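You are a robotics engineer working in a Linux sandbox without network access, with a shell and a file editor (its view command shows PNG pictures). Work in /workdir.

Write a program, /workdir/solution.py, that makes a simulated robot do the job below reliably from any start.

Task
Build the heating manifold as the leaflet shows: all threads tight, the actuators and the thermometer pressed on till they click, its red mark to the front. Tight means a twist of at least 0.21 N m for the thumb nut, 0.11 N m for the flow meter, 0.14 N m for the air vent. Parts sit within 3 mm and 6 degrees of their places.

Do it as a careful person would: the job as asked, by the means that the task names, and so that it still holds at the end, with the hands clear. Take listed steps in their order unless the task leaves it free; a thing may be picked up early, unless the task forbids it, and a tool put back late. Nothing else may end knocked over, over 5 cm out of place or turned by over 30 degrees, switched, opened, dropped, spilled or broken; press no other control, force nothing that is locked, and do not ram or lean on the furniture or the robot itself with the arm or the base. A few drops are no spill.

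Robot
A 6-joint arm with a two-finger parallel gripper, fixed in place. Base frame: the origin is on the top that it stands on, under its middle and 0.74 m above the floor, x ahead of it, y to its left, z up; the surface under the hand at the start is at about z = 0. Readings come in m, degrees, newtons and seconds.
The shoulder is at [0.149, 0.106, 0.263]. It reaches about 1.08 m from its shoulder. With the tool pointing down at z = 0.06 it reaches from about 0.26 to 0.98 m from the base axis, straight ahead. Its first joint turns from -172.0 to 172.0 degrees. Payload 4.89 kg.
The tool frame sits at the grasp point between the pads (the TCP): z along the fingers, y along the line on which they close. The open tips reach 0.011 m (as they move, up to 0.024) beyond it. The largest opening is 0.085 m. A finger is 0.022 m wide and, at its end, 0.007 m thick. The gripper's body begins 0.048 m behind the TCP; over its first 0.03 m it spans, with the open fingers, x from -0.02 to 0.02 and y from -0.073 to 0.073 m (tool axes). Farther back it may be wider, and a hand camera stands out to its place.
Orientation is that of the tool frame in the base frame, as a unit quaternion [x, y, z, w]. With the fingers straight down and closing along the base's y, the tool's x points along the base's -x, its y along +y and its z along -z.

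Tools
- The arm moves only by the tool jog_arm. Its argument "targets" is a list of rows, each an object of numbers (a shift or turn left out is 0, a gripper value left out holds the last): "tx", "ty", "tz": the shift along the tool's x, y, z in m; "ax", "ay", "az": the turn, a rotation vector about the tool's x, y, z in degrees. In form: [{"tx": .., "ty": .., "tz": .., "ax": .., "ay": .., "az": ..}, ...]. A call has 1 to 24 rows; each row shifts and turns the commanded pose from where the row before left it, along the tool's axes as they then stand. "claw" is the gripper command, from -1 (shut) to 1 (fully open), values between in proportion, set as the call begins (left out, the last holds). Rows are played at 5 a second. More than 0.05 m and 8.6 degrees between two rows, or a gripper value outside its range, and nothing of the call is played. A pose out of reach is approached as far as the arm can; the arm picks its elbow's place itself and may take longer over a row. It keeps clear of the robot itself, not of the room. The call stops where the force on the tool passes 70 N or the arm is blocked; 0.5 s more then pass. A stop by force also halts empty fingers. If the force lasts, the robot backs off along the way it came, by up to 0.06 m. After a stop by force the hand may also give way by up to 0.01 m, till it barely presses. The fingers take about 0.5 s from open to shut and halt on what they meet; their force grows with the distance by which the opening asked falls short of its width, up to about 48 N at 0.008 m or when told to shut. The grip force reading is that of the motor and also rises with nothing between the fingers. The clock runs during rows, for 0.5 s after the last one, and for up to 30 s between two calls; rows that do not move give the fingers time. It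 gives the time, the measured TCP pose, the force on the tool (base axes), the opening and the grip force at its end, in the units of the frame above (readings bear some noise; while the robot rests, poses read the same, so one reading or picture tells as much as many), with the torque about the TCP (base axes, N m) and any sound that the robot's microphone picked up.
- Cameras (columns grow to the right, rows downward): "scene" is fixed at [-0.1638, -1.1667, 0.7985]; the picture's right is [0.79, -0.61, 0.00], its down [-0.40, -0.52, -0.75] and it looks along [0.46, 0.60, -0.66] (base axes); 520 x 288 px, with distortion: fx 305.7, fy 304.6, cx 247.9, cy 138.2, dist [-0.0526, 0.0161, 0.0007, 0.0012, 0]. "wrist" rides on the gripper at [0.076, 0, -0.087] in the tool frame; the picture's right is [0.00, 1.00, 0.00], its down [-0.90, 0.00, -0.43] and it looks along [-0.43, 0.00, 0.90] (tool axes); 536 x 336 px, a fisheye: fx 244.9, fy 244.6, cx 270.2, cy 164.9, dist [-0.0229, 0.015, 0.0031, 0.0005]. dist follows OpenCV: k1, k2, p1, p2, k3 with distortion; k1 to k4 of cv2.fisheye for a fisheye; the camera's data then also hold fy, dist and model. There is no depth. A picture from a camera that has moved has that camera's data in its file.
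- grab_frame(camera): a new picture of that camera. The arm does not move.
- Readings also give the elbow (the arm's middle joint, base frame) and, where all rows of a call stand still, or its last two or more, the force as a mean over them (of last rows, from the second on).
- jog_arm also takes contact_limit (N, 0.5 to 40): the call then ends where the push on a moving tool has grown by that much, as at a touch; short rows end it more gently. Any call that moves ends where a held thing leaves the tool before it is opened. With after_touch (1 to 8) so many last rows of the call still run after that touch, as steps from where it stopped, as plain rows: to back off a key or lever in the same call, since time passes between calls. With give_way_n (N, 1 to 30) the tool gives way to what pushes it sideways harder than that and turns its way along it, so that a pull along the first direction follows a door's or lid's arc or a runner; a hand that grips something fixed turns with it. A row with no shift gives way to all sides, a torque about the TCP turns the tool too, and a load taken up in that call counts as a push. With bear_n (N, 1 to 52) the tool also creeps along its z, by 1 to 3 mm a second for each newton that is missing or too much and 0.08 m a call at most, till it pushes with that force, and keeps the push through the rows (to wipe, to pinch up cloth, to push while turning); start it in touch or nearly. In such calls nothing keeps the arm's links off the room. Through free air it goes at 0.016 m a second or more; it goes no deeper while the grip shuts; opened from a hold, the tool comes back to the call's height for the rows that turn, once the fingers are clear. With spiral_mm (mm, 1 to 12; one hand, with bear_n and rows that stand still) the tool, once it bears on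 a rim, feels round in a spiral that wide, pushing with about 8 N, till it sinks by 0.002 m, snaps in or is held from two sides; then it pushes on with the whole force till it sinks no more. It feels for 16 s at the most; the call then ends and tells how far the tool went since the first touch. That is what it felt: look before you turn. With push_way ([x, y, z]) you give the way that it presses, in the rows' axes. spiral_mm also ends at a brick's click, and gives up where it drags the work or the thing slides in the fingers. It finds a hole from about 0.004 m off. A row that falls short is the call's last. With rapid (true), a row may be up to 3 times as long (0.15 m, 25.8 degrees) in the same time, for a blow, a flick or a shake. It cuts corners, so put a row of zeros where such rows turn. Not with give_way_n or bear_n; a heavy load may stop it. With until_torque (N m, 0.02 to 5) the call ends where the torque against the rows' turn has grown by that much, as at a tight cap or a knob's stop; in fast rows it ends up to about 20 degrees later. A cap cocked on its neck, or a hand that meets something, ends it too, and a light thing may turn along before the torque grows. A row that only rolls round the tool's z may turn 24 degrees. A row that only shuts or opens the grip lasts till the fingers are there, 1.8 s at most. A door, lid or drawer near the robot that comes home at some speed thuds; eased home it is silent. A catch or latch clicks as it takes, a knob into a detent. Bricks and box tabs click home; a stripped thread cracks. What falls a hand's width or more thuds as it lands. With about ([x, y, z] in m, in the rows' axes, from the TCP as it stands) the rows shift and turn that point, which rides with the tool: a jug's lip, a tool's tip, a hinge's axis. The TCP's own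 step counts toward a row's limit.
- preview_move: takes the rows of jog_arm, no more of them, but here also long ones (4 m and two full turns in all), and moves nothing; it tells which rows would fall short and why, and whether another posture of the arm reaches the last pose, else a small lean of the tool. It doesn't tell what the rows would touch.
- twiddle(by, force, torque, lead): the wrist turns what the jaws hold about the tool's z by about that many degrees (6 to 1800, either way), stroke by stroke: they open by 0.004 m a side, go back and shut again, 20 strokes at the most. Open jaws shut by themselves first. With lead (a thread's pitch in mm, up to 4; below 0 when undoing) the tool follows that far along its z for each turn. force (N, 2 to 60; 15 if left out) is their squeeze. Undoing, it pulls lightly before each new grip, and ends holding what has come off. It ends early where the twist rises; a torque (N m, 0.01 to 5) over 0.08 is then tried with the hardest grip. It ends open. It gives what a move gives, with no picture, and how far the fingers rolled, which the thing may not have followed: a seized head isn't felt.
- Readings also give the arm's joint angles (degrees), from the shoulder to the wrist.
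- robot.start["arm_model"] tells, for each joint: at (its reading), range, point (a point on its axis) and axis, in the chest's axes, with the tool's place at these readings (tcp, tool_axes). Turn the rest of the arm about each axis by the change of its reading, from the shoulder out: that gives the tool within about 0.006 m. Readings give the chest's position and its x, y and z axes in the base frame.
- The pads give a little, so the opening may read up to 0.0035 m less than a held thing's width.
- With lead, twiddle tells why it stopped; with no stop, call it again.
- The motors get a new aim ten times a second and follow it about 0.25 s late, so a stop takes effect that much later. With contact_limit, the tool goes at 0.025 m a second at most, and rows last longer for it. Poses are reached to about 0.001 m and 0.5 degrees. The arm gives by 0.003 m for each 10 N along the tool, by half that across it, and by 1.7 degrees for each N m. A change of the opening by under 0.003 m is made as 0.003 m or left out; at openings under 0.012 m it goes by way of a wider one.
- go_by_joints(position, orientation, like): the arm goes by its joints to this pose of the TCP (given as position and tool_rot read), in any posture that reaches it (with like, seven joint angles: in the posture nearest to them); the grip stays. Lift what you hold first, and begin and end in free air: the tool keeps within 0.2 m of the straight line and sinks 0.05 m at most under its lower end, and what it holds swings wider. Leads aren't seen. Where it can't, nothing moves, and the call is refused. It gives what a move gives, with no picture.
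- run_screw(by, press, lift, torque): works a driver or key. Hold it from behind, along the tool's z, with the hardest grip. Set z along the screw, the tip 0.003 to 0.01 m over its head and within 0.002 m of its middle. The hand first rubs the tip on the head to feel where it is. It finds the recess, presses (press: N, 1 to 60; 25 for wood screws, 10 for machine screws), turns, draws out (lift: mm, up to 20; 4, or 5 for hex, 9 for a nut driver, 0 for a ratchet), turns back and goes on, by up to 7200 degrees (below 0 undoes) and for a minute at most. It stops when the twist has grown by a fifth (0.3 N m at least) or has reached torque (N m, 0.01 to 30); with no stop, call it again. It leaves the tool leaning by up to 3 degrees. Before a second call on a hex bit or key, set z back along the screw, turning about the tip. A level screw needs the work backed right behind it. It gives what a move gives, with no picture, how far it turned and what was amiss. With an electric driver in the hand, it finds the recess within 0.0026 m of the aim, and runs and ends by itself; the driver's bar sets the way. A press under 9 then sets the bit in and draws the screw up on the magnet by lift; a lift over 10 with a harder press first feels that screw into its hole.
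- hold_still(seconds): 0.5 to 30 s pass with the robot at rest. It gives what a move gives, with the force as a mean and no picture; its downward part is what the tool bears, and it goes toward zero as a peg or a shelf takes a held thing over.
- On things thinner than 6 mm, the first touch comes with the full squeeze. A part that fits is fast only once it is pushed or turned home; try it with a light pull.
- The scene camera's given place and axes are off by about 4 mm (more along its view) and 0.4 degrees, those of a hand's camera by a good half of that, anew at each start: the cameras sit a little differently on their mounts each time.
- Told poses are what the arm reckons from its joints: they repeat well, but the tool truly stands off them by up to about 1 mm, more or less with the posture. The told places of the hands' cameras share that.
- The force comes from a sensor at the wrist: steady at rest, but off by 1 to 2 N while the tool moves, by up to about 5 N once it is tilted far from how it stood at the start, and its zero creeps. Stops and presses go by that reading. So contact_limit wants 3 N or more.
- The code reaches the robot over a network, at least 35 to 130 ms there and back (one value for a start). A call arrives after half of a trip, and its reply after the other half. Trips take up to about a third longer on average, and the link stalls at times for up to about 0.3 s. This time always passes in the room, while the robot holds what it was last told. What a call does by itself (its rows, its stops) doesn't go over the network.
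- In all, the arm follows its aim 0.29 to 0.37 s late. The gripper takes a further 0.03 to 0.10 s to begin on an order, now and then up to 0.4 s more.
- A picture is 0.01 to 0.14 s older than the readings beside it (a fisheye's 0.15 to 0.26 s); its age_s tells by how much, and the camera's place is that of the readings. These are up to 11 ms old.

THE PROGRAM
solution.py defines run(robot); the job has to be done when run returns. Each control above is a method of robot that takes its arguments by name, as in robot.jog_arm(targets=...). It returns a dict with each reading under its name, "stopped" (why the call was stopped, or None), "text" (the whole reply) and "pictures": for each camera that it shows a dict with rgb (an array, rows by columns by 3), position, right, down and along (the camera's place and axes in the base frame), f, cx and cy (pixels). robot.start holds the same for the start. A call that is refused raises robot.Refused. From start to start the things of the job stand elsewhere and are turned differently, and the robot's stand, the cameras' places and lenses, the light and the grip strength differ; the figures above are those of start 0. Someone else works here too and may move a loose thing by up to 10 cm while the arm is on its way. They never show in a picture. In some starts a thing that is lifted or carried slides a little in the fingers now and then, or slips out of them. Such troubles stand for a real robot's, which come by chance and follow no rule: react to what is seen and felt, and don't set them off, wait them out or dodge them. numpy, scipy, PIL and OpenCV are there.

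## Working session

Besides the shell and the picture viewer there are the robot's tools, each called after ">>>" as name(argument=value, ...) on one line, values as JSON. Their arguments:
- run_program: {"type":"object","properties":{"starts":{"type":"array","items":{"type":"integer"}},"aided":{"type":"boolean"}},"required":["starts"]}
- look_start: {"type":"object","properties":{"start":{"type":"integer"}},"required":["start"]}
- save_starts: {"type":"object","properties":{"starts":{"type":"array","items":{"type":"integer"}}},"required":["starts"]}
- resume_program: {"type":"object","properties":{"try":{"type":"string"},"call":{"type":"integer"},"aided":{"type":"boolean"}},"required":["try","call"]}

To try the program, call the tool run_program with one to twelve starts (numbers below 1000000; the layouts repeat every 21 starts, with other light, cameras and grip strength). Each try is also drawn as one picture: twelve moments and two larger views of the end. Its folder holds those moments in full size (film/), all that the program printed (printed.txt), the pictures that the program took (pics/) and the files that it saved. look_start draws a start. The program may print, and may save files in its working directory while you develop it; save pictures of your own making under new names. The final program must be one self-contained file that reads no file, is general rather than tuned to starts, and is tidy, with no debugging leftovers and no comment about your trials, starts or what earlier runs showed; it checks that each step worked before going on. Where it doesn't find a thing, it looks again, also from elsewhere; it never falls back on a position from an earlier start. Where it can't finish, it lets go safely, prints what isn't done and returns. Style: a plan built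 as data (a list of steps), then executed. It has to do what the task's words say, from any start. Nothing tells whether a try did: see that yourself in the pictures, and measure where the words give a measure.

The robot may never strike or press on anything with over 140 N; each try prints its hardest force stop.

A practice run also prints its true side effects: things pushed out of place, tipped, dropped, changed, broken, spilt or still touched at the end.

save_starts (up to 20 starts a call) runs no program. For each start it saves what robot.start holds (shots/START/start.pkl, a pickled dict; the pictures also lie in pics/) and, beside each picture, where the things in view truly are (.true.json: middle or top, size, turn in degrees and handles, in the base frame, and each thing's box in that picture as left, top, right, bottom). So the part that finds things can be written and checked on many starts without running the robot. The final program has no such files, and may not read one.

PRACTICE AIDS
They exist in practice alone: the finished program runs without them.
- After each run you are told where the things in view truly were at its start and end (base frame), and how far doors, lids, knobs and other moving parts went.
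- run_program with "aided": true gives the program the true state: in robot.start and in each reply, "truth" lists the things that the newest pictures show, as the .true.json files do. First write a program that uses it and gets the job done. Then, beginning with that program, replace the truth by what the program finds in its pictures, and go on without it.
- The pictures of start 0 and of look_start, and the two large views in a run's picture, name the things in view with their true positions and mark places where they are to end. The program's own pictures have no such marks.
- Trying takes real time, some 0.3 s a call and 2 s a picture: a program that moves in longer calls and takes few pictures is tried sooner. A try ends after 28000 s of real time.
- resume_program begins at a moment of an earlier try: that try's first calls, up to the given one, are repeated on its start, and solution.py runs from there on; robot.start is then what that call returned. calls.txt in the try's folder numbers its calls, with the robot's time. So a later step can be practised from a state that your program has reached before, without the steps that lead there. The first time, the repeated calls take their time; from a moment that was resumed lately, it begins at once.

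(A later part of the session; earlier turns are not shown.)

```bash
cd /workdir; cat src/00_head.py src/10_geometry.py src/20_models.py src/25_plan.py
```

```text
"""Builds the heating manifold as its leaflet shows."""
import copy
import functools
import itertools
import math
from collections import Counter, namedtuple

import cv2
import numpy as np
from scipy.spatial.transform import Rotation

# ---------------------------------------------------------------- geometry
# Lengths are in mm and angles in degrees. A pose is a 4 x 4 matrix.

X, Y, Z = np.eye(3)
RED, BLUE, BRASS, GREY, ANY, WOOD = range(6)


def unit(v):
    return v / np.maximum(np.linalg.norm(v, axis=-1, keepdims=True), 1e-9)


def wrap(angle):
    return (angle + 180.0) % 360.0 - 180.0


def turn(vector):
    """Rotation matrix of a rotation vector."""
    return cv2.Rodrigues(np.radians(np.asarray(vector, float)))[0]


def turn_of(R):
    return Rotation.from_matrix(R).as_rotvec(degrees=True)


def angle_between(a, b):
    return math.degrees(math.acos(np.clip(unit(a) @ unit(b), -1, 1)))


def swing(a, b):
    """The least rotation that takes direction a to direction b."""
    axis = np.cross(a, b)
    if np.linalg.norm(axis) < 1e-9:
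        axis = np.cross(a, X if abs(unit(a)[0]) < 0.9 else Y)
    return turn(unit(axis) * angle_between(a, b))


def heading(v):
    return math.degrees(math.atan2(v[1], v[0]))


def pose(p=(0, 0, 0), R=None):
    T = np.eye(4)
    T[:3, 3] = p
    if R is not None:
        T[:3, :3] = R
    return T


def flat(x, y, z, yaw=0.0):
    return pose((x, y, z), turn(Z * yaw))


def inverse(T):
    return pose(-T[:3, :3].T @ T[:3, 3], T[:3, :3].T)


def apply(T, points):
    return np.asarray(points, float) @ T[:3, :3].T + T[:3, 3]


def shifted(T, shift):
    return pose(T[:3, 3] + shift, T[:3, :3])


def nudged(T, step):
    """T after a shift and a turn about its own origin, both in the outer frame's axes."""
    return pose(T[:3, 3] + step[:3], turn(step[3:6]) @ T[:3, :3])


def spread(a, b, gap):
    """Evenly spaced values strictly between a and b."""
    n = max(1, round(abs(b - a) / gap))
    return a + (np.arange(n) + 0.5) * (b - a) / n


def slab(origin, rays, low, high):
    """Where rays enter and leave the layer low..high of one coordinate."""
    rays = np.where(np.abs(rays) < 1e-9, 1e-9, rays)
    a, b = (low - origin) / rays, (high - origin) / rays
    return np.minimum(a, b), np.maximum(a, b)


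class Block:
    """A box. With drawn=False it hides and blocks things but lends no edges to a fit."""

    def __init__(self, xs, ys, zs, paint=ANY, drawn=True, at=None):
        self.low = np.array([min(xs), min(ys), min(zs)], float)
        self.high = np.array([max(xs), max(ys), max(zs)], float)
        self.paint, self.drawn = paint, drawn
        self.at = np.eye(4) if at is None else at

    def distance(self, points):
        out = np.maximum(self.low - points, points - self.high)
        return np.linalg.norm(np.maximum(out, 0), axis=-1) + np.minimum(out.max(-1), 0)

    def entry(self, eye, rays, shrink):
        shrink = np.minimum(shrink, (self.high - self.low) / 2)
        near, far = slab(eye, rays, self.low + shrink, self.high - shrink)
        near, far = near.max(-1), far.min(-1)
        return np.where((near < far) & (far > 0), near, np.inf)

    def edges(self, eye, gap):
        points, tangents = [], []
        for k in range(3):
            if self.high[k] - self.low[k] < 2:
                continue
            along = spread(self.low[k] + 0.7, self.high[k] - 0.7, gap)
            i, j = (k + 1) % 3, (k + 2) % 3
            for a in {self.low[i], self.high[i]}:
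                for b in {self.low[j], self.high[j]}:
                    line = np.empty((len(along), 3))
                    line[:, k], line[:, i], line[:, j] = along, a, b
                    points.append(line)
                    tangents.append(np.tile(np.eye(3)[k], (len(along), 1)))
        return np.vstack(points), np.vstack(tangents)

    def skin(self, gap):
        ticks = [np.linspace(a, b, max(2, math.ceil((b - a) / gap) + 1)) for a, b in zip(self.low, self.high)]
        grid = np.stack(np.meshgrid(*ticks), -1).reshape(-1, 3)
        return grid[self.distance(grid) > -1e-6]


class Round:
    """A cylinder or tube along z. rims tells which of its two ends show as edges."""

    def __init__(self, radius, zs, paint=ANY, bore=0.0, rims=(True, True), drawn=True, at=None):
        self.radius, self.bore, self.zs = radius, bore, zs
        self.low, self.high = np.array([-radius, -radius, zs[0]]), np.array([radius, radius, zs[1]])
        self.paint, self.rims, self.drawn = paint, rims, drawn
        self.at = np.eye(4) if at is None else at

    def distance(self, points):
        side = np.hypot(points[..., 0], points[..., 1]) - self.radius
        end = np.maximum(self.zs[0] - points[..., 2], points[..., 2] - self.zs[1])
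        return np.hypot(np.maximum(side, 0), np.maximum(end, 0)) + np.minimum(np.maximum(side, end), 0)

    def entry(self, eye, rays, shrink):
        a = rays[:, 0] ** 2 + rays[:, 1] ** 2 + 1e-12
        middle = -(rays[:, :2] @ eye[:2]) / a
        miss = eye[:2] @ eye[:2] - a * middle ** 2
        near, far = slab(eye[2], rays[:, 2], self.zs[0] + shrink, self.zs[1] - shrink)
        half = np.sqrt(np.maximum((self.radius - shrink) ** 2 - miss, 0) / a)
        near, far = np.maximum(near, middle - half), np.minimum(far, middle + half)
        if self.bore and shrink >= 0:
            half = np.sqrt(np.maximum((self.bore + shrink) ** 2 - miss, 0) / a)
            near = np.where(np.abs(near - middle) < half, middle + half, near)
        return np.where((near < far) & (far > 0), near, np.inf)

    def edges(self, eye, gap):
        points, tangents = [np.empty((0, 3))], [np.empty((0, 3))]
        for z, shows in zip(self.zs, self.rims):
            for radius in (self.radius, self.bore):
                if shows and radius:
                    a = spread(0, 2 * np.pi, min(gap / radius, 0.4))
                    points.append(np.c_[radius * np.cos(a), radius * np.sin(a), np.full(len(a), z)])
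                    tangents.append(np.c_[-np.sin(a), np.cos(a), 0 * a])
        off = math.hypot(eye[0], eye[1])
        if off > self.radius + 1 and self.zs[1] - self.zs[0] > 2.5:
            zs = spread(*self.zs, gap)
            for side in (-1, 1):
                a = math.atan2(eye[1], eye[0]) + side * math.acos(self.radius / off)
                points.append(np.c_[np.tile([self.radius * math.cos(a), self.radius * math.sin(a)], (len(zs), 1)), zs])
                tangents.append(np.tile(Z, (len(zs), 1)))
        return np.vstack(points), np.vstack(tangents)

    def skin(self, gap):
        a = spread(0, 2 * np.pi, min(gap / self.radius, 0.5))
        zs = np.linspace(*self.zs, max(2, math.ceil((self.zs[1] - self.zs[0]) / gap) + 1))
        return np.vstack([np.c_[self.radius * np.cos(a), self.radius * np.sin(a), np.full(len(a), z)] for z in zs])


def placed(solids, T, drawn=True):
    """Copies of the solids, carried along by T."""
    out = [copy.copy(solid) for solid in solids]
    for solid in out:
        solid.at, solid.drawn = T @ solid.at, solid.drawn and drawn
    return out


def skin_of(solids, gap):
    return np.vstack([apply(solid.at, solid.skin(gap)) for solid in solids])


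def first_hit(solids, eye, rays, shrink=0.0):
    """For each ray, how far off the first solid is and its index (-1 for none)."""
    depth, index = np.full(len(rays), np.inf), np.full(len(rays), -1)
    for k, solid in enumerate(solids):
        R = solid.at[:3, :3]
        t = solid.entry((eye - solid.at[:3, 3]) @ R, rays @ R, shrink)
        index[t < depth] = k
        depth = np.minimum(depth, t)
    return depth, index


class Crowd:
    """Many solids, with quick ways to single out those that matter."""

    def __init__(self, solids):
        self.solids = list(solids)
        middles = np.array([apply(solid.at, (solid.low + solid.high) / 2) for solid in self.solids])
        halves = np.array([np.abs(solid.at[:3, :3]) @ (solid.high - solid.low) / 2 for solid in self.solids])
        self.low, self.high = middles - halves, middles + halves

    def _gaps(self, low, high):
        """For each solid, a lower bound on its distance from a box."""
        return np.linalg.norm(np.maximum(np.maximum(self.low - high, low - self.high), 0), axis=-1)

    def in_line(self, eye, point, radius):
        """The solids that may show in front of or behind a ball."""
        line = point + np.arange(-np.linalg.norm(point - eye), 120, 20)[:, None, None] * unit(point - eye)
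        return [self.solids[k] for k in np.flatnonzero(self._gaps(line, line).min(0) < radius + 10)]

    def _distances(self, k, points):
        solid = self.solids[k]
        return solid.distance((points - solid.at[:3, 3]) @ solid.at[:3, :3])

    def room(self, points):
        """For each point, its distance from the nearest solid."""
        return np.min([self._distances(k, points) for k in range(len(self.solids))], axis=0)

    def tops(self, points, below):
        """For each point, the top of the highest solid over or under it that ends below some height."""
        heights = np.zeros(len(points))
        near = np.all((self.low < points.max(0))[:, :2] & (self.high > points.min(0))[:, :2], axis=1)
        for k in np.flatnonzero(near & (self.high[:, 2] < below)):
            over = self._distances(k, points * (1, 1, 0) + Z * self.high[k, 2]) < 0.2
            heights = np.maximum(heights, over * self.high[k, 2])
        return heights

    def clearance(self, points, enough):
        """The least distance between the points and the solids, up to enough."""
        gaps = self._gaps(points.min(0), points.max(0))
        for k in np.argsort(gaps):
            if gaps[k] > max(enough, 0):
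                break
            enough = min(enough, self._distances(k, points).min())
        return enough
# ---------------------------------------------------------------- the things
# The kit's frame lies on the table under the plate's middle, x to the back, y to the left.

def tip_reach(opening):
    """How far the finger tips reach beyond the TCP."""
    return math.sqrt(57.5 ** 2 - (opening / 2 - 5.5) ** 2) - 32.7


def hand_solids(opening, with_camera=True):
    """The hand in the tool frame."""
    y, tip = opening / 2, tip_reach(opening)
    solids = [Block((-20, 20), (-38, 38), (-80, -48))]
    for s in (-1, 1):
        solids += [Block((-11, 11), (s * y, s * (y + 7.5)), (tip - 38, tip)),
                   Block((-8, 8), (s * y, s * (y + 14)), (tip - 38, tip - 17)),
                   Block((-19, 19), (s * y, s * (y + 16)), (-50, tip - 38)),
                   Block((-14, 14), (s * y, s * (y + 32)), (tip - 60, tip - 42)),
                   Block((-19, 19), (s * 20, s * max(66, y + 32)), (-92, tip - 58))]
    if with_camera:
        solids += [Round(40, (-290, -78)), Block((62, 100), (-20, 20), (-120, -80)), Block((-58, -35), (-22, 22), (-128, -82))]
    return solids


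BOARD_TOP, CRADLE_TOP, BAR_HEIGHT = 12.0, 35.0, 36.0
TABLE = Block((-430, 362), (-610, 630), (-30, 0))
BOARD = Block((-168, 168), (-430, 448), (0, BOARD_TOP))
RACK = Block((-150, 150), (-209.5, -181.5), (BOARD_TOP, 27), WOOD)
LEAFLET = Block((0, 130), (-200, 225), (0, 315), at=pose((175, 0, 0), turn(Y * 30)))
CRADLES = [Block((x - 12, x + 12), (y - 27, y + 27), (BOARD_TOP, 47), WOOD) for x in (-107, 121) for y in (244.5, 324.5)]
ROBOT_STAND = [Block((-100, 152), (-219, 132), (64, 102)), Round(105, (0, 64)), Round(30, (100, 900), at=pose((-60, -180, 0)))]


def plate_solids():
    solids = [Block((-94.5, 94.5), (-150, 150), (BOARD_TOP, 16), GREY)]
    for e, paint in ((-1, BLUE), (1, RED)):
        solids += [Block((e * 77, e * 91.3), (-30, 30), (16, 16.01), paint),
                   Block((-71.8, 71.8), (e * 103.2, e * 144.8), (16, 41.2), GREY),
                   Block((-26, 26), (e * 103.2, e * 127), (41.2, 61.3), GREY),
                   Round(3.9, (61.3, 97), GREY, at=pose((0, e * 115, 0)))]
        for f in (-1, 1):
            solids += [Block((e * 63.8, e * 72.1), (f * 103.2, f * 127), (41.2, 52.6), paint),
                       Block((e * 24, e * 31.4), (f * 136.4, f * 145), (41.2, 51), paint),
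                       Block((e * 58.5, e * 66), (f * 136.4, f * 145), (41.2, 51), paint)]
    return solids


def bar_solids(paint, first_port, other_ports):
    """A bar lies along x with its union toward +x."""
    lengthwise = pose((0, 0, 18), turn(Y * 90))
    solids = [Block((-135, 135), (-18, 18), (3, 33)), Block((-135, 135), (-15, 15), (0, BAR_HEIGHT), GREY),
              Block((-86.5, 86.5), (-18.05, 18.05), (14.1, 21.9), paint),
              Round(14, (135, 161), BRASS, drawn=False, at=lengthwise), Round(12, (-141, -135), BRASS, drawn=False, at=lengthwise)]
    solids += [Block((e * 99, e * 102), (-15.05, 15.05), (30, BAR_HEIGHT + 0.05), paint) for e in (-1, 1)]
    for x in (75, 25, -25, -75):
        solids += placed(first_port if x == 75 else other_ports, pose((x, 0, BAR_HEIGHT)))
        solids += [Round(9, (-18, 0), BRASS, drawn=False, at=pose((x, 0, 0)))]
    return solids


class Kind:
    """A sort of part, in a frame at the middle of its foot.

    The fingers close along its y, on the stretch hold = (width, from z, to z). symmetry is the least
    turn about z that leaves it alike (0: any); a reversible part is the same upside down. marks are
    regions whose colour tells which way round it lies."""

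    def __init__(self, name, solids, paint, hold, symmetry=0, reversible=False, in_rack=None, marks=(), squeeze=9, most_lean=62, rests=(0,)):
        self.name, self.solids, self.paint, self.hold = name, solids, paint, hold
        self.symmetry, self.reversible, self.in_rack = symmetry, reversible, in_rack
        self.squeeze, self.most_lean, self.rests = squeeze, most_lean, rests
        self.skin = skin_of(solids, 5)
        low, high = self.skin.min(0), self.skin.max(0)
        self.long = high[0] - low[0] > 100
        self.middle = np.array([0, 0, (max(low[2], 0) + high[2]) / 2])
        self.radius = np.linalg.norm(self.skin - self.middle, axis=1).max()
        self.halo = Block(*zip(low - 4, high + 4)).skin(np.prod(high - low + 8) ** (1 / 3) / 10)
        self.probes = np.vstack([self.halo] + [apply(s.at, (s.low + s.high) / 4 + s.skin(12) / 2) for s in solids if s.paint in (RED, BLUE)]
                                + [mark.skin(3) for mark in marks])
        self.paints = np.array([solid.paint for solid in solids] + [paint])


PLATE = Kind("base plate", plate_solids(), GREY, None, symmetry=360)
BOSS = [Round(11.1, (0, 10), BRASS, bore=8.8)]
VALVE = [Round(14.3, (0, 10), BRASS), Round(12.2, (10, 12), BRASS, rims=(False, True)), Round(1.5, (12, 15), GREY, drawn=False)]
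UNION = [Block((146, 158), (-7, 7), (14, 24))]
FLOW_BAR = Kind("flow bar", bar_solids(RED, [Round(8.9, (0, 15.7), BRASS, bore=5.5)], BOSS), GREY, (36, 13, 33), symmetry=360, marks=UNION)
RETURN_BAR = Kind("return bar", bar_solids(BLUE, BOSS, VALVE), GREY, (36, 13, 33), symmetry=360, marks=UNION)
BARS = (FLOW_BAR, RETURN_BAR)
STRAP = Kind("clamp strap", [Block((-67, 67), (-12, 12), (12.5, 12.5), GREY), Round(4.1, (12.5, 12.51), GREY, rims=(False, True)),
                             Block((-67, 67), (-12, 12), (8, 12.4), GREY, drawn=False)]
             + [Block((e * 64, e * 67), (-12, 12), (0, 8), drawn=False) for e in (-1, 1)], GREY, (24, 3, 12.5), symmetry=180)
NUT = Kind("thumb nut", [Round(8, (0, 6), BRASS, bore=3.8), Round(14.9, (6, 16), BRASS, bore=3.8)], BRASS, (29.5, 6.5, 16),
           most_lean=22, rests=(0, 15, 30, 60, 90))
METER = Kind("flow meter", [Round(8, (0, 8), BRASS, drawn=False), Round(10, (8, 15), BRASS, drawn=False), Round(10.7, (15, 32), GREY),
                            Round(7, (32, 52), GREY, rims=(False, False)), Round(7, (52, 61), rims=(False, True))], GREY, (21.4, 23, 32),
             in_rack=19, most_lean=3, rests=(0, 90))
LOCK_RING = Kind("lock ring", [Round(15, (0, 22), RED, bore=12.3)], RED, (30, 7, 22), reversible=True, squeeze=5, rests=(0, 15, 90))
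VENT = Kind("air vent", [Round(8, (0, 8), BRASS), Round(10.3, (8, 16), BRASS, drawn=False), Round(15, (16, 47.6), BRASS),
                         Round(12.8, (47.6, 50), BRASS, rims=(False, True)), Round(4.3, (50, 58), GREY)], BRASS, (30, 31, 47.6),
            in_rack=19, most_lean=3, rests=(0, 90))
THERMOMETER = Kind("thermometer", [Round(5, (0, 14.5), BRASS), Round(20.2, (14.5, 25.5), rims=(True, False)),
                                   Round(19.5, (24, 25.7), GREY, rims=(False, True))], GREY, (40.4, 16, 25.7),
                   symmetry=360, in_rack=15, most_lean=22, rests=(44, 60, 75))
ADAPTER = Kind("adapter ring", [Round(21.6, (0, 3), GREY, bore=14.9), Round(17.4, (3, 12), GREY, bore=14.9)], GREY, (34.8, 4.5, 12),
               squeeze=5, most_lean=22, rests=(0, 15, 30, 45, 60))
ACTUATOR = Kind("valve actuator", [Round(21.7, (0, 16), GREY), Round(21.7, (16, 43), GREY, rims=(False, False)),
                                   Round(19.2, (43, 47.4), GREY, rims=(False, True)), Round(8.6, (47.4, 50.6), BLUE)], GREY, (43.4, 26, 43),
                most_lean=52, rests=(0, 15, 90))
# ---------------------------------------------------------------- the plan
# A step brings a part to its seat, given in the frame of its host. Coming down, the part meets what it
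# goes over at the height entry above the seat and comes to a halt at halt; from there it may have to be
# screwed or pressed home.

Step = namedtuple("Step", "kind host seat entry halt finish", defaults=(0, None))
Screw = namedtuple("Screw", "lead torque")
Press = namedtuple("Press", "forces")
CLICK = Press((32, 42, 52))
CIRCUITS = (25, -25, -75)

PLAN = [
    Step(FLOW_BAR, PLATE, flat(45, 0, 41.2, 90), entry=20),
    Step(RETURN_BAR, PLATE, flat(-45, 0, 41.2, 90), entry=20),
    *[Step(STRAP, PLATE, flat(0, y, 69.2), entry=22) for y in (115, -115)],
    *[Step(NUT, PLATE, flat(0, y, 82), entry=15, halt=7.5, finish=Screw(1.25, 0.36)) for y in (115, -115)],
    *[Step(METER, FLOW_BAR, flat(x, 0, 39), entry=7, halt=6, finish=Screw(2, 0.24)) for x in CIRCUITS],
    *[Step(LOCK_RING, FLOW_BAR, flat(x, 0, 36), entry=65) for x in CIRCUITS],
    Step(VENT, RETURN_BAR, flat(75, 0, 39), entry=7, halt=6, finish=Screw(2, 0.28)),
    Step(THERMOMETER, FLOW_BAR, flat(75, 0, 39.7, 90), entry=12, halt=11, finish=CLICK),
    *[Step(ADAPTER, RETURN_BAR, flat(x, 0, 36), entry=15) for x in CIRCUITS],
    *[Step(ACTUATOR, RETURN_BAR, flat(x, 0, 40), entry=11, halt=2, finish=CLICK) for x in CIRCUITS],
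]
PARTS = Counter(step.kind for step in PLAN)
```

```bash
cd /workdir; cat src/30_vision.py
```

```text
# ---------------------------------------------------------------- seeing

class View:
    """A picture with its camera. mount corrects the camera's told place, in the camera's axes."""

    def __init__(self, picture, mount=None, tool=None, opening=None):
        self.rgb = picture["rgb"]
        u, _, v = np.linalg.svd(np.array([picture["right"], picture["down"], picture["along"]], float).T)
        self.told = pose(np.array(picture["position"]) * 1000, u @ v)
        self.focal = np.array([picture["f"], picture.get("fy", picture["f"])], float)
        self.centre = np.array([picture["cx"], picture["cy"]], float)
        self.lens = np.array(picture.get("dist", np.zeros(5)), float)
        self.fisheye = picture.get("model") == "fisheye"
        self.tool = tool
        self.remount(np.eye(4) if mount is None else mount)
        self.usable = self._usable(opening)
        r, g, b = cv2.split(self.rgb.astype(np.float32))
        self.tones = np.dstack([0.3 * r + 0.55 * g + 0.15 * b, 1.2 * (r - g), 1.5 * (g - b)])
        self.dimness = 10 + 0.3 * np.median(self.tones[self.usable > 0, 0])
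        self.paints = self._paints(*(cv2.GaussianBlur(c, (0, 0), 0.6) for c in (r, g, b)))
        self.may_be = self.paints.copy()  # brass in a glare shows white
        self.may_be[..., BRASS] = np.maximum(self.paints[..., BRASS], np.clip((self.tones[..., 0] - 200) / 30, 0, 0.8))

    def remount(self, mount):
        self.T = self.told @ mount
        self.eye = self.T[:3, 3]

    def _usable(self, opening):
        """Pixels that show the room, not the lens's rim or the hand."""
        mask = np.zeros(self.rgb.shape[:2], np.uint8)
        mask[3:-3, 3:-3] = 1
        if self.fisheye:
            v, u = np.indices(mask.shape)
            mask[np.hypot(u - self.centre[0], v - self.centre[1]) > 1.04 * self.focal[0]] = 0
        if opening is not None:
            mask[self.shadow(placed(hand_solids(opening, with_camera=False), self.tool))] = 0
        return mask

    def shadow(self, solids):
        """The pixels that some solids take up."""
        mask = np.zeros(self.rgb.shape[:2], np.uint8)
        for solid in solids:
            corners = self.project(apply(solid.at, solid.skin(max(12, np.max(solid.high - solid.low) / 8))))
            cv2.fillConvexPoly(mask, cv2.convexHull(np.round(corners).astype(np.int32)), 1)
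        return cv2.dilate(mask, np.ones((5, 5), np.uint8)) > 0

    def _usual(self, image, share):
        """What an image of values from 0 to 1 mostly is around each pixel, but at least a share of what it is on wood."""
        wood = max(np.percentile(image[self.usable > 0], 70), 0.2)
        coarse = np.where(self.usable > 0, image, wood)[2::4, 2::4]
        around = cv2.medianBlur(np.uint8(np.clip(coarse, 0, 1) * 255), 25).astype(np.float32) / 255
        return np.maximum(cv2.resize(around, image.shape[::-1]), share * wood)

    def _paints(self, r, g, b):
        """How surely each pixel is red, blue, brass or grey (white and black too), as against the wood around it."""
        warmth, light = (r - b) / (r + 12), r / 255
        wood = self._usual(warmth, 0.6)
        red = np.clip(((r - g) / (r + 12) - 0.6 * wood - 0.15) / 0.15, 0, 1)
        blue = np.clip(((b - r) / (b + 12) - 0.15) / 0.15, 0, 1)
        brass = np.clip(((g - b) / (g + 12) - 0.7 * wood - 0.11) / 0.12, 0, 1 - red)
        grey = np.maximum((0.85 - warmth / wood) / 0.35, (0.55 - light / self._usual(light, 0.2)) / 0.15)
        return np.dstack([red, blue, brass, np.clip(grey, 0, (1 - red - brass) * (1 - blue))]).astype(np.float32)

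    def looks_on(self, block, frame):
        """The pixels whose rays meet the top of a block."""
        v, u = np.mgrid[2:self.rgb.shape[0]:4, 2:self.rgb.shape[1]:4]
        rays = self.rays(np.c_[u.ravel(), v.ravel()]) @ frame[:3, :3]
        hit = np.isfinite(block.entry(apply(inverse(frame), self.eye), rays, 10.0))
        return cv2.resize(np.uint8(hit.reshape(u.shape)), self.rgb.shape[1::-1], interpolation=cv2.INTER_NEAREST)

    def project(self, points, T=None):
        T = self.T if T is None else T
        x, y, z = np.moveaxis((points - T[:3, 3]) @ T[:3, :3], -1, 0)
        k = self.lens
        if self.fisheye:
            r = np.hypot(x, y) + 1e-9
            a = np.minimum(np.arctan2(r, z), 1.5)
            a2 = a * a
            scale = a * (1 + a2 * (k[0] + a2 * (k[1] + a2 * (k[2] + a2 * k[3])))) / r
            u, v = x * scale, y * scale
        else:
            x, y = np.clip(x / np.maximum(z, 1), -2, 2), np.clip(y / np.maximum(z, 1), -2, 2)
            r2 = x * x + y * y
            scale = 1 + r2 * (k[0] + r2 * (k[1] + r2 * k[4]))
            u = x * scale + 2 * k[2] * x * y + k[3] * (r2 + 2 * x * x)
            v = y * scale + 2 * k[3] * x * y + k[2] * (r2 + 2 * y * y)
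        return np.stack([u, v], -1) * self.focal + self.centre

    def rays(self, pixels):
        plain = ((np.asarray(pixels, float) - self.centre) / self.focal).reshape(-1, 1, 2)
        undo = cv2.fisheye.undistortPoints if self.fisheye else cv2.undistortPoints
        plain = undo(plain, np.eye(3), self.lens).reshape(-1, 2)
        return unit(np.c_[plain, np.ones(len(plain))]) @ self.T[:3, :3].T

    def at_height(self, pixels, z):
        rays = self.rays(pixels)
        return self.eye + rays * (z - self.eye[2]) / rays[:, 2:]

    def sample(self, image, pixels):
        """The image's values at an array of pixel positions (0 outside)."""
        where = np.asarray(pixels, np.float32).reshape(-1, 2)
        count = len(where)
        where = np.vstack([where, np.zeros((-count % 512 or 512, 2), np.float32)]).reshape(-1, 512, 2)
        values = cv2.remap(image, where, None, cv2.INTER_LINEAR)
        return values.reshape(-1, *image.shape[2:])[:count].reshape(np.shape(pixels)[:-1] + image.shape[2:])

    def shows(self, points):
        return self.sample(self.usable, self.project(points)) > 0


class Outline:
    """The edges of a model that one view should show, and how strong the picture's edges are near them."""
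    STEP = 0.5

    def __init__(self, view, solids, T, reach, gap, cover=()):
        self.view = view
        eye = apply(inverse(T), view.eye)
        points, tangents = [], []
        for solid in solids:
            if solid.drawn:
                p, t = solid.edges(apply(inverse(solid.at), eye), gap)
                points.append(apply(solid.at, p))
                tangents.append(t @ solid.at[:3, :3].T)
        points, tangents = np.vstack(points), np.vstack(tangents)
        keep = np.flatnonzero(view.shows(apply(T, points)))
        rays, depth = unit(points[keep] - eye), np.linalg.norm(points[keep] - eye, axis=1)
        seen = first_hit(solids, eye, rays, 0.15)[0] > depth - 0.5
        seen &= first_hit(cover, view.eye, rays @ T[:3, :3].T, -1.0)[0] > depth - 4
        self.keep = keep = keep[seen]
        self.points = points[keep]
        self.pixels = view.project(apply(T, self.points))
        along = unit(view.project(apply(T, self.points + 0.1 * tangents[keep])) - self.pixels)
        self.normals = along[:, ::-1] * (1, -1)
        self.offsets = np.arange(-reach, reach + 0.01, self.STEP)
        across = np.arange(-reach - 0.5, reach + 0.51, self.STEP)
        grid = self.pixels[:, None] + across[:, None] * self.normals[:, None]
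        tones = sum(view.sample(view.tones, grid + side * along[:, None]) for side in (-1, 0, 1)) / 3
        self.change = np.linalg.norm(tones[:, 2:] - tones[:, :-2], axis=-1) / (tones[:, 1:-1, 0] + view.dimness)
        self.change *= view.sample(view.usable, grid[:, 1:-1])

    def misses(self, T, camera=None):
        """How far, across the edges, the model at T lies from where this outline was drawn."""
        return np.sum((self.view.project(apply(T, self.points), camera) - self.pixels) * self.normals, -1)

    def peaks(self):
        """The picture's edges on each normal: their offsets and weights (0 where there is none)."""
        before, here, after = self.change[:, :-2], self.change[:, 1:-1], self.change[:, 2:]
        bend = np.minimum(before - 2 * here + after, -1e-6)
        offsets = self.offsets[1:-1] + self.STEP * np.clip(0.5 * (before - after) / bend, -0.5, 0.5)
        return offsets, (here > before) * (here >= after) * here ** 2 / (here ** 2 + 0.05 ** 2)

    def matches(self, misses, width):
        """The edge that each point is drawn to from where it lies now, and the weight of that match."""
        offsets, weights = self.peaks()
        weights = weights * np.exp(-0.5 * ((offsets - misses[:, None]) / width) ** 2)
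        rows, best = np.arange(len(weights)), weights.argmax(1)
        return offsets[rows, best], weights[rows, best]


def solve(outlines, misses_of, sigma, widths, start=None):
    """Finds the parameters that lay the outlines on the pictures' edges.

    misses_of(x) gives each outline's misses; sigma is how far each parameter may be from start."""
    sigma = np.asarray(sigma, float)
    free = np.flatnonzero(sigma)
    start = np.zeros(len(sigma)) if start is None else start
    x, now = np.zeros(len(sigma)), np.concatenate(misses_of(np.zeros(len(sigma))))
    slopes = np.stack([(np.concatenate(misses_of(np.eye(len(sigma))[k] * 0.05)) - now) / 0.05 for k in free], 1)
    for width in widths:
        misses = misses_of(x)
        found = [outline.matches(m, width) for outline, m in zip(outlines, misses)]
        errors = np.concatenate([f[0] for f in found]) - np.concatenate(misses)
        weights = np.concatenate([f[1] for f in found])
        prior = sigma[free] ** -2.0
        normal = slopes.T @ (weights[:, None] * slopes) + np.diag(prior)
        x[free] += np.linalg.solve(normal, slopes.T @ (weights * errors) - prior * (x - start)[free])
    return x


def calibrate(views, T):
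    """Fits the plate's place and the camera's true mount together, from views at several rolls."""
    mount = np.eye(4)
    for reach, widths in ((7, (4, 3, 2)), (3, (1.5, 1, 1)), (2, (0.8, 0.7, 0.6))):
        outlines = [Outline(view, PLATE.solids, T, reach, 3) for view in views]

        def misses_of(x):
            return [outline.misses(nudged(T, x[:6]), view.T @ nudged(np.eye(4), x[6:12] + np.r_[x[12 + 3 * k:15 + 3 * k], 0, 0, 0]))
                    for k, (view, outline) in enumerate(zip(views, outlines))]

        told = np.r_[np.zeros(6), -mount[:3, 3], -turn_of(mount[:3, :3]), np.zeros(3 * len(views))]
        x = solve(outlines, misses_of, [5, 5, 0.1, 0, 0, 1] + [1, 1, 1, 0.1, 0.1, 0.1] + [0.08] * 3 * len(views), widths, told)
        T, mount = nudged(T, x[:6]), mount @ nudged(np.eye(4), x[6:12])
        for view in views:
            view.remount(mount)
    return T, mount


class Sighting:
    """Lays the model of one kind of part on some views, near a given place."""

    def __init__(self, views, kind, near, others, most=2):
        self.kind, self.gap = kind, 4 if kind.long else 2.5
        middle = apply(near, kind.middle)
        shares = {view: view.shows(apply(near, kind.halo[::7])).mean() for view in views}
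        views = [view for view in views if shares[view] > 0.3]
        self.views = sorted(views, key=lambda view: np.sum((view.eye - middle) ** 2 * (2, 2, 1)) / shares[view] ** 3)[:most]
        self.covers = [others.in_line(view.eye, middle, kind.radius + 10) for view in self.views]

    def _outlines(self, T, reach):
        return [Outline(view, self.kind.solids, T, reach, self.gap, cover) for view, cover in zip(self.views, self.covers)]

    def fit(self, T, sigma, reaches=(6, 2.5), axes=np.eye(3)):
        """The pose near T that suits the pictures' edges; sigma holds three shifts and three turns in the given axes."""
        middle, total = pose(self.kind.middle), np.zeros(6)
        for reach in reaches if self.views else ():
            def moved(x):
                return nudged(T @ middle, np.r_[axes @ x[:3], axes @ x[3:]]) @ inverse(middle)

            outlines = self._outlines(T, reach)
            x = solve(outlines, lambda x: [o.misses(moved(x)) for o in outlines], sigma, reach * np.array([0.55, 0.4, 0.3]), -total)
            T, total = moved(x), total + x
        return T

    def _colour_match(self, T, shifts):
        """For each shift of T: how well the part's colours fill its shape and end at its border."""
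        right, judged = 0.0, 10.0
        points, middle = apply(T, self.kind.probes), apply(T, self.kind.middle)
        for view, cover in zip(self.views, self.covers):
            eye, rays = apply(inverse(T), view.eye), unit(points - view.eye)
            depth, index = first_hit(self.kind.solids, eye, rays @ T[:3, :3], 0.8)
            around = first_hit(self.kind.solids, eye, rays @ T[:3, :3], -2.0)[1] < 0
            counts = (around | (index >= 0)) & (self.kind.paints[index] != ANY) & (first_hit(cover, view.eye, rays)[0] >= depth - 4)
            pixels = view.project(points[counts]) + (view.project(middle + shifts) - view.project(middle))[:, None]
            seen = view.sample(view.usable, pixels)
            inside, outside = (seen * view.sample(paints, pixels)[:, np.arange(counts.sum()), self.kind.paints[index[counts]]]
                               for paints in (view.may_be, view.paints))
            right = right + inside @ ~around[counts]
            judged = judged + (0.2 + 0.8 * seen) @ ~around[counts] + outside @ around[counts]
        return right / judged * np.ones(len(shifts))

    def align(self, T, reach, axes=(X, Y)):
        """The best colour match, and the pose for it, among shifts of T along two axes."""
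        steps = np.linspace(-reach, reach, 9)
        shifts = (steps[:, None, None] * axes[0] + steps[:, None] * axes[1]).reshape(-1, 3)
        match = self._colour_match(T, shifts) - 1e-3 * np.linalg.norm(shifts, axis=1)
        return match.max(), shifted(T, shifts[match.argmax()])

    def score(self, T):
        """How well the views bear the part out at T, from 0 to 1, by its colours and its edges."""
        edges = np.concatenate([[0.0] * 3] + [o.matches(np.zeros(len(o.points)), 0.7)[1] for o in self._outlines(T, 2)])
        return (self._colour_match(T, np.zeros((1, 3)))[0] + edges.mean()) / 2


def toward_mark(view, T):
    """The thermometer's pose, turned about its stem so that x points to the red mark; None if that doesn't show."""
    angles = np.arange(0.0, 360.0, 2.0)
    ring = np.c_[np.cos(np.radians(angles)), np.sin(np.radians(angles)), 0 * angles]
    points = apply(T, ring[:, None] * np.arange(8.0, 14.1)[:, None] + Z * THERMOMETER.hold[2])
    tones = view.sample(view.tones, view.project(points))
    red = np.mean(tones[..., 1] / (tones[..., 0] + view.dimness) * view.shows(points), axis=1)
    red = np.maximum(red - np.median(red), 0)
    apart = np.abs(wrap(angles - angles[:, None]))
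    near = apart[np.argmax((apart < 11) @ red)] < 20
    if red[near].max() < 0.12:
        return None
    return T @ flat(0, 0, 0, heading(red[near] ** 2 @ ring[near]))


class Chart:
    """The colours that views agree on over a level of some frame, leaving out what known solids account for."""

    def __init__(self, views, weights, frame, extent, height, cell):
        self.frame, self.height, self.cell = frame, height, cell
        self.xs, self.ys = np.meshgrid(np.arange(*extent[0], cell), np.arange(*extent[1], cell), indexing="ij")
        points = apply(frame, np.dstack([self.xs, self.ys, self.xs * 0 + height]))
        total, seen = 0.0, 0.01
        for view, weight in zip(views, weights):
            pixels = view.project(points).astype(np.float32)
            steep = unit(np.float32(view.eye - points))[..., 2:] ** 5
            weight = cv2.remap(weight, pixels, None, cv2.INTER_NEAREST) * steep
            total, seen = total + weight * cv2.remap(view.paints, pixels, None, cv2.INTER_LINEAR), seen + weight
        self.paints = total / seen

    def spots(self, paint):
        """Small patches of one colour, as rows of score, x, y, z and yaw."""
        near, wide = (cv2.GaussianBlur(self.paints[..., paint], (0, 0), size / self.cell) for size in (10, 25))
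        scores = near - wide
        i, j = np.nonzero((scores > 0.1) & (scores >= cv2.dilate(scores, np.ones((5, 5)))))
        return np.c_[scores[i, j], self.xs[i, j], self.ys[i, j], i * 0 + self.height, i * 0]

    def shapes(self, kind):
        """Places and turns where the colours suit a long part seen from above, as rows like those of spots."""
        top = kind.halo[kind.halo[:, 2] == kind.halo[:, 2].max()]
        probes = np.vstack([top * (0.93, 0.75, 1), top[::2] * (1.1, 1.3, 1)])
        index = first_hit(kind.solids, Z * 5000, unit(probes - Z * 5000))[1]
        groups = np.where(index < 0, -1, kind.paints[index])
        worth = [(-1 if g < 0 else 1 if g == kind.paint else 0.4) / np.sum(groups == g) for g in groups]
        pad, size = math.ceil(1.4 * kind.radius / self.cell), math.ceil(20 / self.cell)
        level = np.pad(self.paints, ((pad, pad), (pad, pad), (0, 1)))
        i, j = np.nonzero(cv2.blur(self.paints[..., kind.paint] + self.paints[..., BRASS], (size, size)) > 0.5)
        cells = np.ravel_multi_index((i, j, 0 * i), level.shape)[:, None]
        found = []
        for yaw in range(0, kind.symmetry, 6):
            di, dj = np.round(probes @ turn(Z * yaw)[:2].T / self.cell).astype(int).T + pad
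            scores = level.take(cells + np.ravel_multi_index((di, dj, kind.paints[index]), level.shape)) @ np.float32(worth)
            found.append(np.c_[scores, self.xs[i, j], self.ys[i, j], i * 0 + self.height, i * 0 + yaw][scores > 0.2])
        return np.vstack(found)

    def best(self, rows, count, length=25, width=25):
        """The poses of the best rows, no two within that length and width of each other."""
        places = []
        while len(rows) and len(places) < count:
            row = rows[rows[:, 0].argmax()]
            places.append(self.frame @ flat(*row[1:]))
            rows = rows[np.any(np.abs((rows[:, 1:3] - row[1:3]) @ turn(Z * row[4])[:2, :2]) > (length, width), axis=1)]
        return places


def unexplained(view, solids, within=1):
    """For each colour, the pixels where it can't be owed to one of the solids."""
    free = view.usable * within * ~view.shadow([solid for solid in solids if solid.paint == ANY])
    return np.dstack([free * ~view.shadow([s for s in solids if s.paint == paint]) for paint in range(ANY)]).astype(np.float32)
```

```bash
cd /workdir; cat src/35_bench.py src/40_arm.py
```

```text
# ---------------------------------------------------------------- what lies where

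SURE, LIKELY = 0.7, 0.55


class Thing:
    def __init__(self, kind, T):
        self.kind, self.T, self.fitted = kind, T, False

    @property
    def middle(self):
        return apply(self.T, self.kind.middle)

    @property
    def tilt(self):
        return angle_between(self.T[:3, 2], Z)


def both_ways(kind, places):
    return places + [place @ flat(0, 0, 0, 180) for place in places if kind.symmetry == 360]


def find_plate(views):
    """The plate's pose on the table, or None."""
    chart = Chart(views, [unexplained(view, ROBOT_STAND) for view in views], np.eye(4), ((-300, 1100), (-1100, 1100)), 25, 8)
    best = (0.5, None)
    for place in both_ways(PLATE, chart.best(chart.shapes(PLATE), 6, 80, 80)):
        T = shifted(place, -Z * chart.height)
        sighting = Sighting(views, PLATE, T, Crowd(ROBOT_STAND))
        T = sighting.fit(sighting.align(T, 16)[1], (10, 10, 0, 0, 0, 3), (7, 5, 2.5))
        best = max(best, (sighting.score(T), T), key=lambda pair: pair[0])
    return best[1]


class Bench:
    """The kit, and the parts that have been found on and around it."""

    def __init__(self, kit):
        self.kit = kit
        self.plate = Thing(PLATE, kit)
        self.things = []
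        self.supports = Crowd(placed([BOARD, RACK] + CRADLES + PLATE.solids, kit))

    def mark_fitted(self, thing):
        thing.fitted = True
        self.supports = Crowd(self.supports.solids + placed(thing.kind.solids, thing.T))

    def crowd(self, without=(), floor=True):
        solids = ROBOT_STAND + placed([LEAFLET, RACK] + CRADLES + [TABLE, BOARD] * floor, self.kit)
        for thing in [self.plate] + self.things:
            if thing not in without:
                solids = solids + placed(thing.kind.solids, thing.T)
        return Crowd(solids)

    def loose(self, kind):
        """The parts of a kind that are still to be fitted, the most upright first."""
        return sorted((thing for thing in self.things if thing.kind is kind and not thing.fitted), key=lambda thing: thing.tilt // 5)

    def missing(self, wanted):
        return Counter(wanted) - Counter(thing.kind for thing in self.things)

    def ground(self, points):
        """The height of what lies under each point of a part."""
        return self.supports.tops(points, max(points[:, 2].mean() + 8, RACK.high[2] + 1))

    def free_spots(self, radius, crowd):
        """Level places with room for a part and the hand, the best first."""
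        spots = apply(self.kit, np.mgrid[-300:260:25, -500:510:25, 0:1].reshape(3, -1).T)
        heights = np.array([self.supports.tops(spots + turn(Z * a) @ X * (radius + 15), 30) for a in range(0, 360, 30)])
        spots[:, 2] = heights[0]
        room = np.minimum(crowd.room(spots + Z * 10) - radius, 70)
        costs = 0.1 * np.abs(np.linalg.norm((spots - SHOULDER)[:, :2], axis=1) - 480) + 0.08 * np.linalg.norm(spots - self.kit[:3, 3], axis=1) - room
        good = (np.ptp(heights, axis=0) == 0) & (room > 20)
        return [spot for spot in spots[good][np.argsort(costs[good])] if in_reach(rolled(spot + Z * 30, -Z, 0))]

    def resting(self, kind, T):
        """T, raised or lowered till the part stands on the table, in the rack or in its cradle."""
        x, y = apply(inverse(self.kit), T[:3, 3])[:2]
        if T[2, 2] > 0.99 and kind.in_rack and RACK.distance(np.array([x, y, 20])) < 0:
            return shifted(T, Z * (kind.in_rack - T[2, 3]))
        if T[2, 2] > 0.99 and kind in BARS and any(c.low[1] < y < c.high[1] for c in CRADLES):
            return shifted(T, Z * (CRADLE_TOP - T[2, 3]))
        points = apply(T, kind.skin)
        return shifted(T, Z * np.max(self.ground(points) - points[:, 2]))

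    def _laid(self, kind, R, eye, point):
        """The part turned by R and resting with its middle on a line of sight."""
        for _ in range(2):
            T = self.resting(kind, pose(point - R @ kind.middle, R))
            point = eye + (point - eye) * (apply(T, kind.middle)[2] - eye[2]) / (point[2] - eye[2])
        return pose(point - R @ kind.middle, R)

    def _oddness(self, kind, T, others):
        """How much speaks against a part resting at T, other than upright."""
        points, tilt = apply(T, kind.skin), angle_between(T[:3, 2], Z)
        if min(tilt, 180 - tilt) < (3 if kind.long else 12):
            return 0.15
        heights, out = points[:, 2] - self.ground(points), points - apply(T, kind.middle)
        feet = out[heights < heights.min() + 2] @ unit(T[:3, 2] * (1, 1, 0))
        propped = np.ptp(self.ground(points + 5 * unit(out))) > 0 or others.clearance(points, 3) < 3
        steady = propped or feet.min() < 3 and feet.max() > -3
        return 0.01 * np.clip(abs(heights.min()) - 3, 0, 6) + (0 if steady else 0.1)

    def identify(self, views, kind, place, others, any_way):
        """The best score and pose for a part whose middle shows near place: upright, turned as place is, or any way."""
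        sighting = Sighting(views, kind, place @ pose(-kind.middle), others)
        if not sighting.views:
            return 0.0, place
        eye, point, R, spin = sighting.views[0].eye, place[:3, 3], place[:3, :3], 5 * kind.long
        match, T = sighting.align(self._laid(kind, swing(R[:, 2], Z) @ R, eye, point), 16)
        if match < (0.25 if any_way else 0.5):
            return 0.0, T
        T = sighting.fit(self.resting(kind, T), (6, 6, 0, 0, 0, spin), (5, 3))
        level = sighting.fit(self.resting(kind, T), (3, 3, 0, 0, 0, spin), (2.5,))
        found = [(sighting.score(level) + 0.02, level)]
        if any_way and not kind.long and not kind.reversible:
            T = sighting.align(self._laid(kind, turn(Y * 180), eye, point), 12)[1]
            T = sighting.fit(self.resting(kind, T), (5, 5, 0, 0, 0, 0), (5, 3, 2.5))
            found.append((sighting.score(T), T))
        if any_way and (found[0][0] > 0.48 or not kind.long):
            if kind.long:
                turns = [level[:3, :3] @ turn(v) for v in (Y * 6, -Y * 6, X * 15, -X * 15, X * 90, -X * 90)]
            else:
                turns = [turn(Z * a) @ turn(Y * tilt) for tilt in np.arange(22.5, 91 if kind.reversible else 160, 22.5)
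                         for a in spread(0, 360, 30 / math.sin(math.radians(tilt)))]
            point = (point + apply(level, kind.middle)) / 2
            rough = sorted((sighting.align(self._laid(kind, R, eye, point), 10) for R in turns), key=lambda pair: -pair[0])
            for T in [level, place @ pose(-kind.middle)] + [T for match, T in rough[:3 if kind.long else 6] if match > 0.45]:
                T = sighting.fit(T, (3, 3, 1.5, 6, 6, 6), (5, 3, 2))
                T = sighting.fit(T, (3, 3, 1.5, 6, 6, 6), (3, 2))
                found.append((sighting.score(T) - self._oddness(kind, T, others), T))
        score, T = max(found, key=lambda pair: pair[0])
        return score, T @ pose(2 * kind.middle, turn(Y * 180)) if kind.reversible and T[2, 2] < 0 else T

    def refresh(self, thing, views):
        """Fits a loose part anew. False if the views don't show it there."""
        others, place = self.crowd(without=[thing], floor=False), thing.T @ pose(thing.kind.middle)
        places = both_ways(thing.kind, [place]) if thing.kind.long else [place]
        score, T = max((self.identify(views, thing.kind, p, others, True) for p in places), key=lambda pair: pair[0])
        thing.score = score
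        there = score > (LIKELY - 0.1 if np.linalg.norm(apply(T, thing.kind.middle) - thing.middle) < 4 else LIKELY)
        if there:
            thing.T = T
        return there

    def search(self, views, wanted, extent=((-425, 357), (-605, 625))):
        """Adds the parts that the views show, up to the wanted number of each kind."""
        def missing(kind):
            return wanted[kind] - sum(thing.kind is kind for thing in self.things)

        small = [kind for kind in wanted if not kind.long]
        for kinds, any_way, enough in ((BARS, True, LIKELY), ((STRAP,), True, LIKELY), (small, False, SURE), (small, True, LIKELY)):
            kinds = [kind for kind in kinds if kind in wanted and missing(kind) > 0]
            if not kinds:
                continue
            others, found = self.crowd(floor=False), []
            weights = [unexplained(view, others.solids, view.looks_on(TABLE, self.kit)) for view in views]
            charts = [Chart(views, weights, self.kit, extent, z, 4) for z in ((70,) if kinds[0] in BARS else (20, 45))]
            for kind in kinds:
                if kind.long:
                    places = both_ways(kind, charts[0].best(charts[0].shapes(kind), missing(kind) + 2, kind.radius))
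                else:
                    count = sum(missing(other) for other in kinds if other.paint == kind.paint) + (2 if any_way else 14)
                    places = charts[0].best(np.vstack([chart.spots(kind.paint) for chart in charts]), count)
                found += [self.identify(views, kind, place, others, any_way) + (kind,) for place in places]
            for score, T, kind in sorted(found, key=lambda entry: -entry[0]):
                if score > enough and missing(kind) > 0 and self._has_room(kind, T):
                    self.things.append(Thing(kind, T))
                    self.things[-1].score = score

    def _has_room(self, kind, T):
        """Whether a part at T would be clear of those already known."""
        core = apply(T, kind.middle + 0.6 * (kind.skin - kind.middle))
        return all(Crowd(placed(thing.kind.solids, thing.T)).clearance(core, 1) > 0 for thing in self.things)
# ---------------------------------------------------------------- the arm

SHOULDER = np.array([60.0, 0.0, 263.0])
SIDE_STEP, WRIST_STEP, HAND_LENGTH = 134.0, 100.0, 242.0
SPAN = (168.0, 806.0)
MAX_ROLL = 160.0
PATIENCE = 3600.0


class Posture:
    """How the arm stands when its TCP is at p and the fingers point along way."""

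    def __init__(self, p, way):
        wrist = p - HAND_LENGTH * way - SHOULDER
        first = math.atan2(wrist[1], wrist[0]) - math.asin(min(1.0, SIDE_STEP / math.hypot(wrist[0], wrist[1])))
        out, left = np.array([math.cos(first), math.sin(first), 0]), np.array([-math.sin(first), math.cos(first), 0])
        step = unit(np.array([-way[2] * left[1], way[2] * left[0], way[0] * left[1] - way[1] * left[0]]))
        joint = wrist - WRIST_STEP * step
        self.zero_roll = -step
        self.links = SHOULDER + np.array([wrist, (wrist + joint) / 2, joint, joint - left * SIDE_STEP / 2, joint - left * SIDE_STEP])
        clear_of_pole = math.degrees(first) > -104 - 0.025 * max(0, wrist @ out - 300)
        self.possible = clear_of_pole and joint @ out > 60 and SPAN[0] < math.hypot(joint @ out, joint[2]) < SPAN[1]


def roll_of(T):
    """The last joint's angle at a tool pose."""
    zero = Posture(T[:3, 3], T[:3, 2]).zero_roll
    return math.degrees(math.atan2(-zero @ T[:3, 1], zero @ T[:3, 0]))


def rolled(p, way, roll):
    """The tool pose at p that points along way with the last joint at roll."""
    x = turn(way * roll) @ Posture(p, way).zero_roll
    return pose(p, np.array([x, np.cross(way, x), way]).T)


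def in_reach(T):
    return Posture(T[:3, 3], T[:3, 2]).possible


def reachable(T):
    return in_reach(T) and abs(roll_of(T)) <= MAX_ROLL


def glide(A, B, step=46.0, bend=8.0):
    """Poses from A to B on a straight line; the last joint turns the way that keeps it in its range."""
    first, last = roll_of(A), roll_of(B)
    tilt = turn_of(swing(A[:3, 2], B[:3, 2]))
    count = max(1, math.ceil(np.linalg.norm(B[:3, 3] - A[:3, 3]) / step))
    while True:
        poses = [rolled(A[:3, 3] + s * (B[:3, 3] - A[:3, 3]), turn(s * tilt) @ A[:3, 2], first + s * (last - first))
                 for s in np.linspace(0, 1, count + 1)]
        most = max(np.linalg.norm(turn_of(a[:3, :3].T @ b[:3, :3])) for a, b in zip(poses, poses[1:]))
        if most <= bend:
            return poses[1:]
        count = math.ceil(count * most / bend)


def rows_through(start, poses):
    steps = [inverse(a) @ b for a, b in zip([start] + poses, poses)]
    return [dict(zip(("tx", "ty", "tz", "ax", "ay", "az"), np.round(np.r_[step[:3, 3] / 1000, turn_of(step[:3, :3])], 7).tolist()))
            for step in steps]


class Setback(Exception):
    """Something did not go as planned; the step may be tried anew."""


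class OutOfTime(Exception):
    """The job has taken far longer than it should."""


class Arm:
    """The robot's controls in mm and degrees, with the commanded pose kept track of."""

    def __init__(self, robot):
        self.robot = robot
        self.mount = np.eye(4)
        self.sounds, self.deadline = "", robot.start["clock"] + PATIENCE
        self._note(robot.start)
        self.aim = self.T

    def _note(self, reply):
        self.reply = reply
        self.T = pose(np.array(reply["position"]) * 1000, Rotation.from_quat(reply["tool_rot"]).as_matrix())
        self.opening, self.squeeze = reply["opening"] * 1000, reply["grip_force"]
        self.force = np.array(reply.get("mean force", reply["force"]), float)
        self.sounds += str(reply.get("heard", ""))
        if reply["clock"] > self.deadline:
            self.deadline = math.inf
            raise OutOfTime("the time is up")
        return reply

    def twiddle(self, **arguments):
        reply = self._note(self.robot.twiddle(**arguments))
        self.aim = self.T
        return reply

    def can_follow(self, poses):
        some = [poses[k] for k in np.unique(np.linspace(0, len(poses) - 1, 24).round().astype(int))]
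        return "fall short" not in self.robot.preview_move(targets=rows_through(self.aim, some))["text"]

    def jog(self, poses, opening=None, **options):
        """Plays a row for each pose. Returns why it stopped early, or None."""
        if opening is not None:
            options["claw"] = float(np.clip(opening / 42.5 - 1, -1, 1))
        for first in range(0, len(poses), 24):
            some = poses[first:first + 24]
            reply = self._note(self.robot.jog_arm(targets=rows_through(self.aim, some), **options))
            stopped = reply["stopped"] or ("out of reach" if "out of reach" in reply["text"] else None)
            self.aim = self.T if stopped or "bear_n" in options else some[-1]
            if stopped and "left the tool" in stopped:
                raise Setback("it slipped out of the fingers")
            if stopped:
                return stopped

    def follow(self, poses, opening=None, rest=1):
        stopped = self.jog(poses + [poses[-1]] * rest, opening)
        if stopped:
            raise Setback("the arm stopped: " + stopped)

    def withdraw(self, T):
        """Goes straight to T; after a push, that takes a second go."""
        self.follow(glide(self.aim, T, step=15))
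        if np.linalg.norm((self.T - T)[:3, 3]) > 2:
            self.aim = self.T
            self.follow(glide(self.aim, T, step=15))

    def feel_to(self, T, step=2.5):
        """Moves to T till there is a touch, and tells whether there was one."""
        return bool(self.jog(glide(self.aim, T, step, 3) + [T], contact_limit=5))

    def advance(self, goal, way, free, beyond=0.0, point=(0, 0, 0)):
        """Feels its way along a line to goal and beyond. Returns how far short of goal it ends.

        Up to free mm before goal, it pauses to steer a point of the tool onto its line."""
        for left in free + np.array([6.5, 3.5, 1.5, 0]):
            self.aim = self.T
            touched = self.feel_to(shifted(goal, -way * left), 5)
            if touched or np.linalg.norm(np.cross(apply(goal, point) - apply(self.T, point), way)) < 0.35:
                break
        if not touched:
            self.feel_to(shifted(self.aim, way * ((goal - self.T)[:3, 3] @ way + beyond)))
        return (goal - self.T)[:3, 3] @ way

    def roll_to(self, roll):
        """Turns the last joint alone."""
        by = roll - roll_of(self.aim)
        self.follow([self.aim @ flat(0, 0, 0, by * s) for s in np.linspace(0, 1, math.ceil(abs(by) / 23.5) + 2)[1:]])

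    def swing_to(self, angle):
        """Turns the first joint alone."""
        by = angle - self.reply["joint angles"][0]
        self.follow([flat(*SHOULDER, by * s) @ pose(-SHOULDER) @ self.aim for s in np.linspace(0, 1, math.ceil(abs(by) / 2.5) + 2)[1:]], rest=0)

    def press(self, force, **options):
        """Pushes straight down with a force."""
        self.jog([self.aim] * 5, bear_n=force, push_way=(-self.aim[2, :3]).tolist(), **options)

    def claw(self, opening):
        self.jog([self.aim] * 2, opening)

    def holds(self, width):
        return self.squeeze > 8 and -4.5 < self.opening - width < 2.5

    def look(self):
        return View(self.robot.grab_frame(camera="wrist")["pictures"]["wrist"], self.mount, self.T, self.opening)
```

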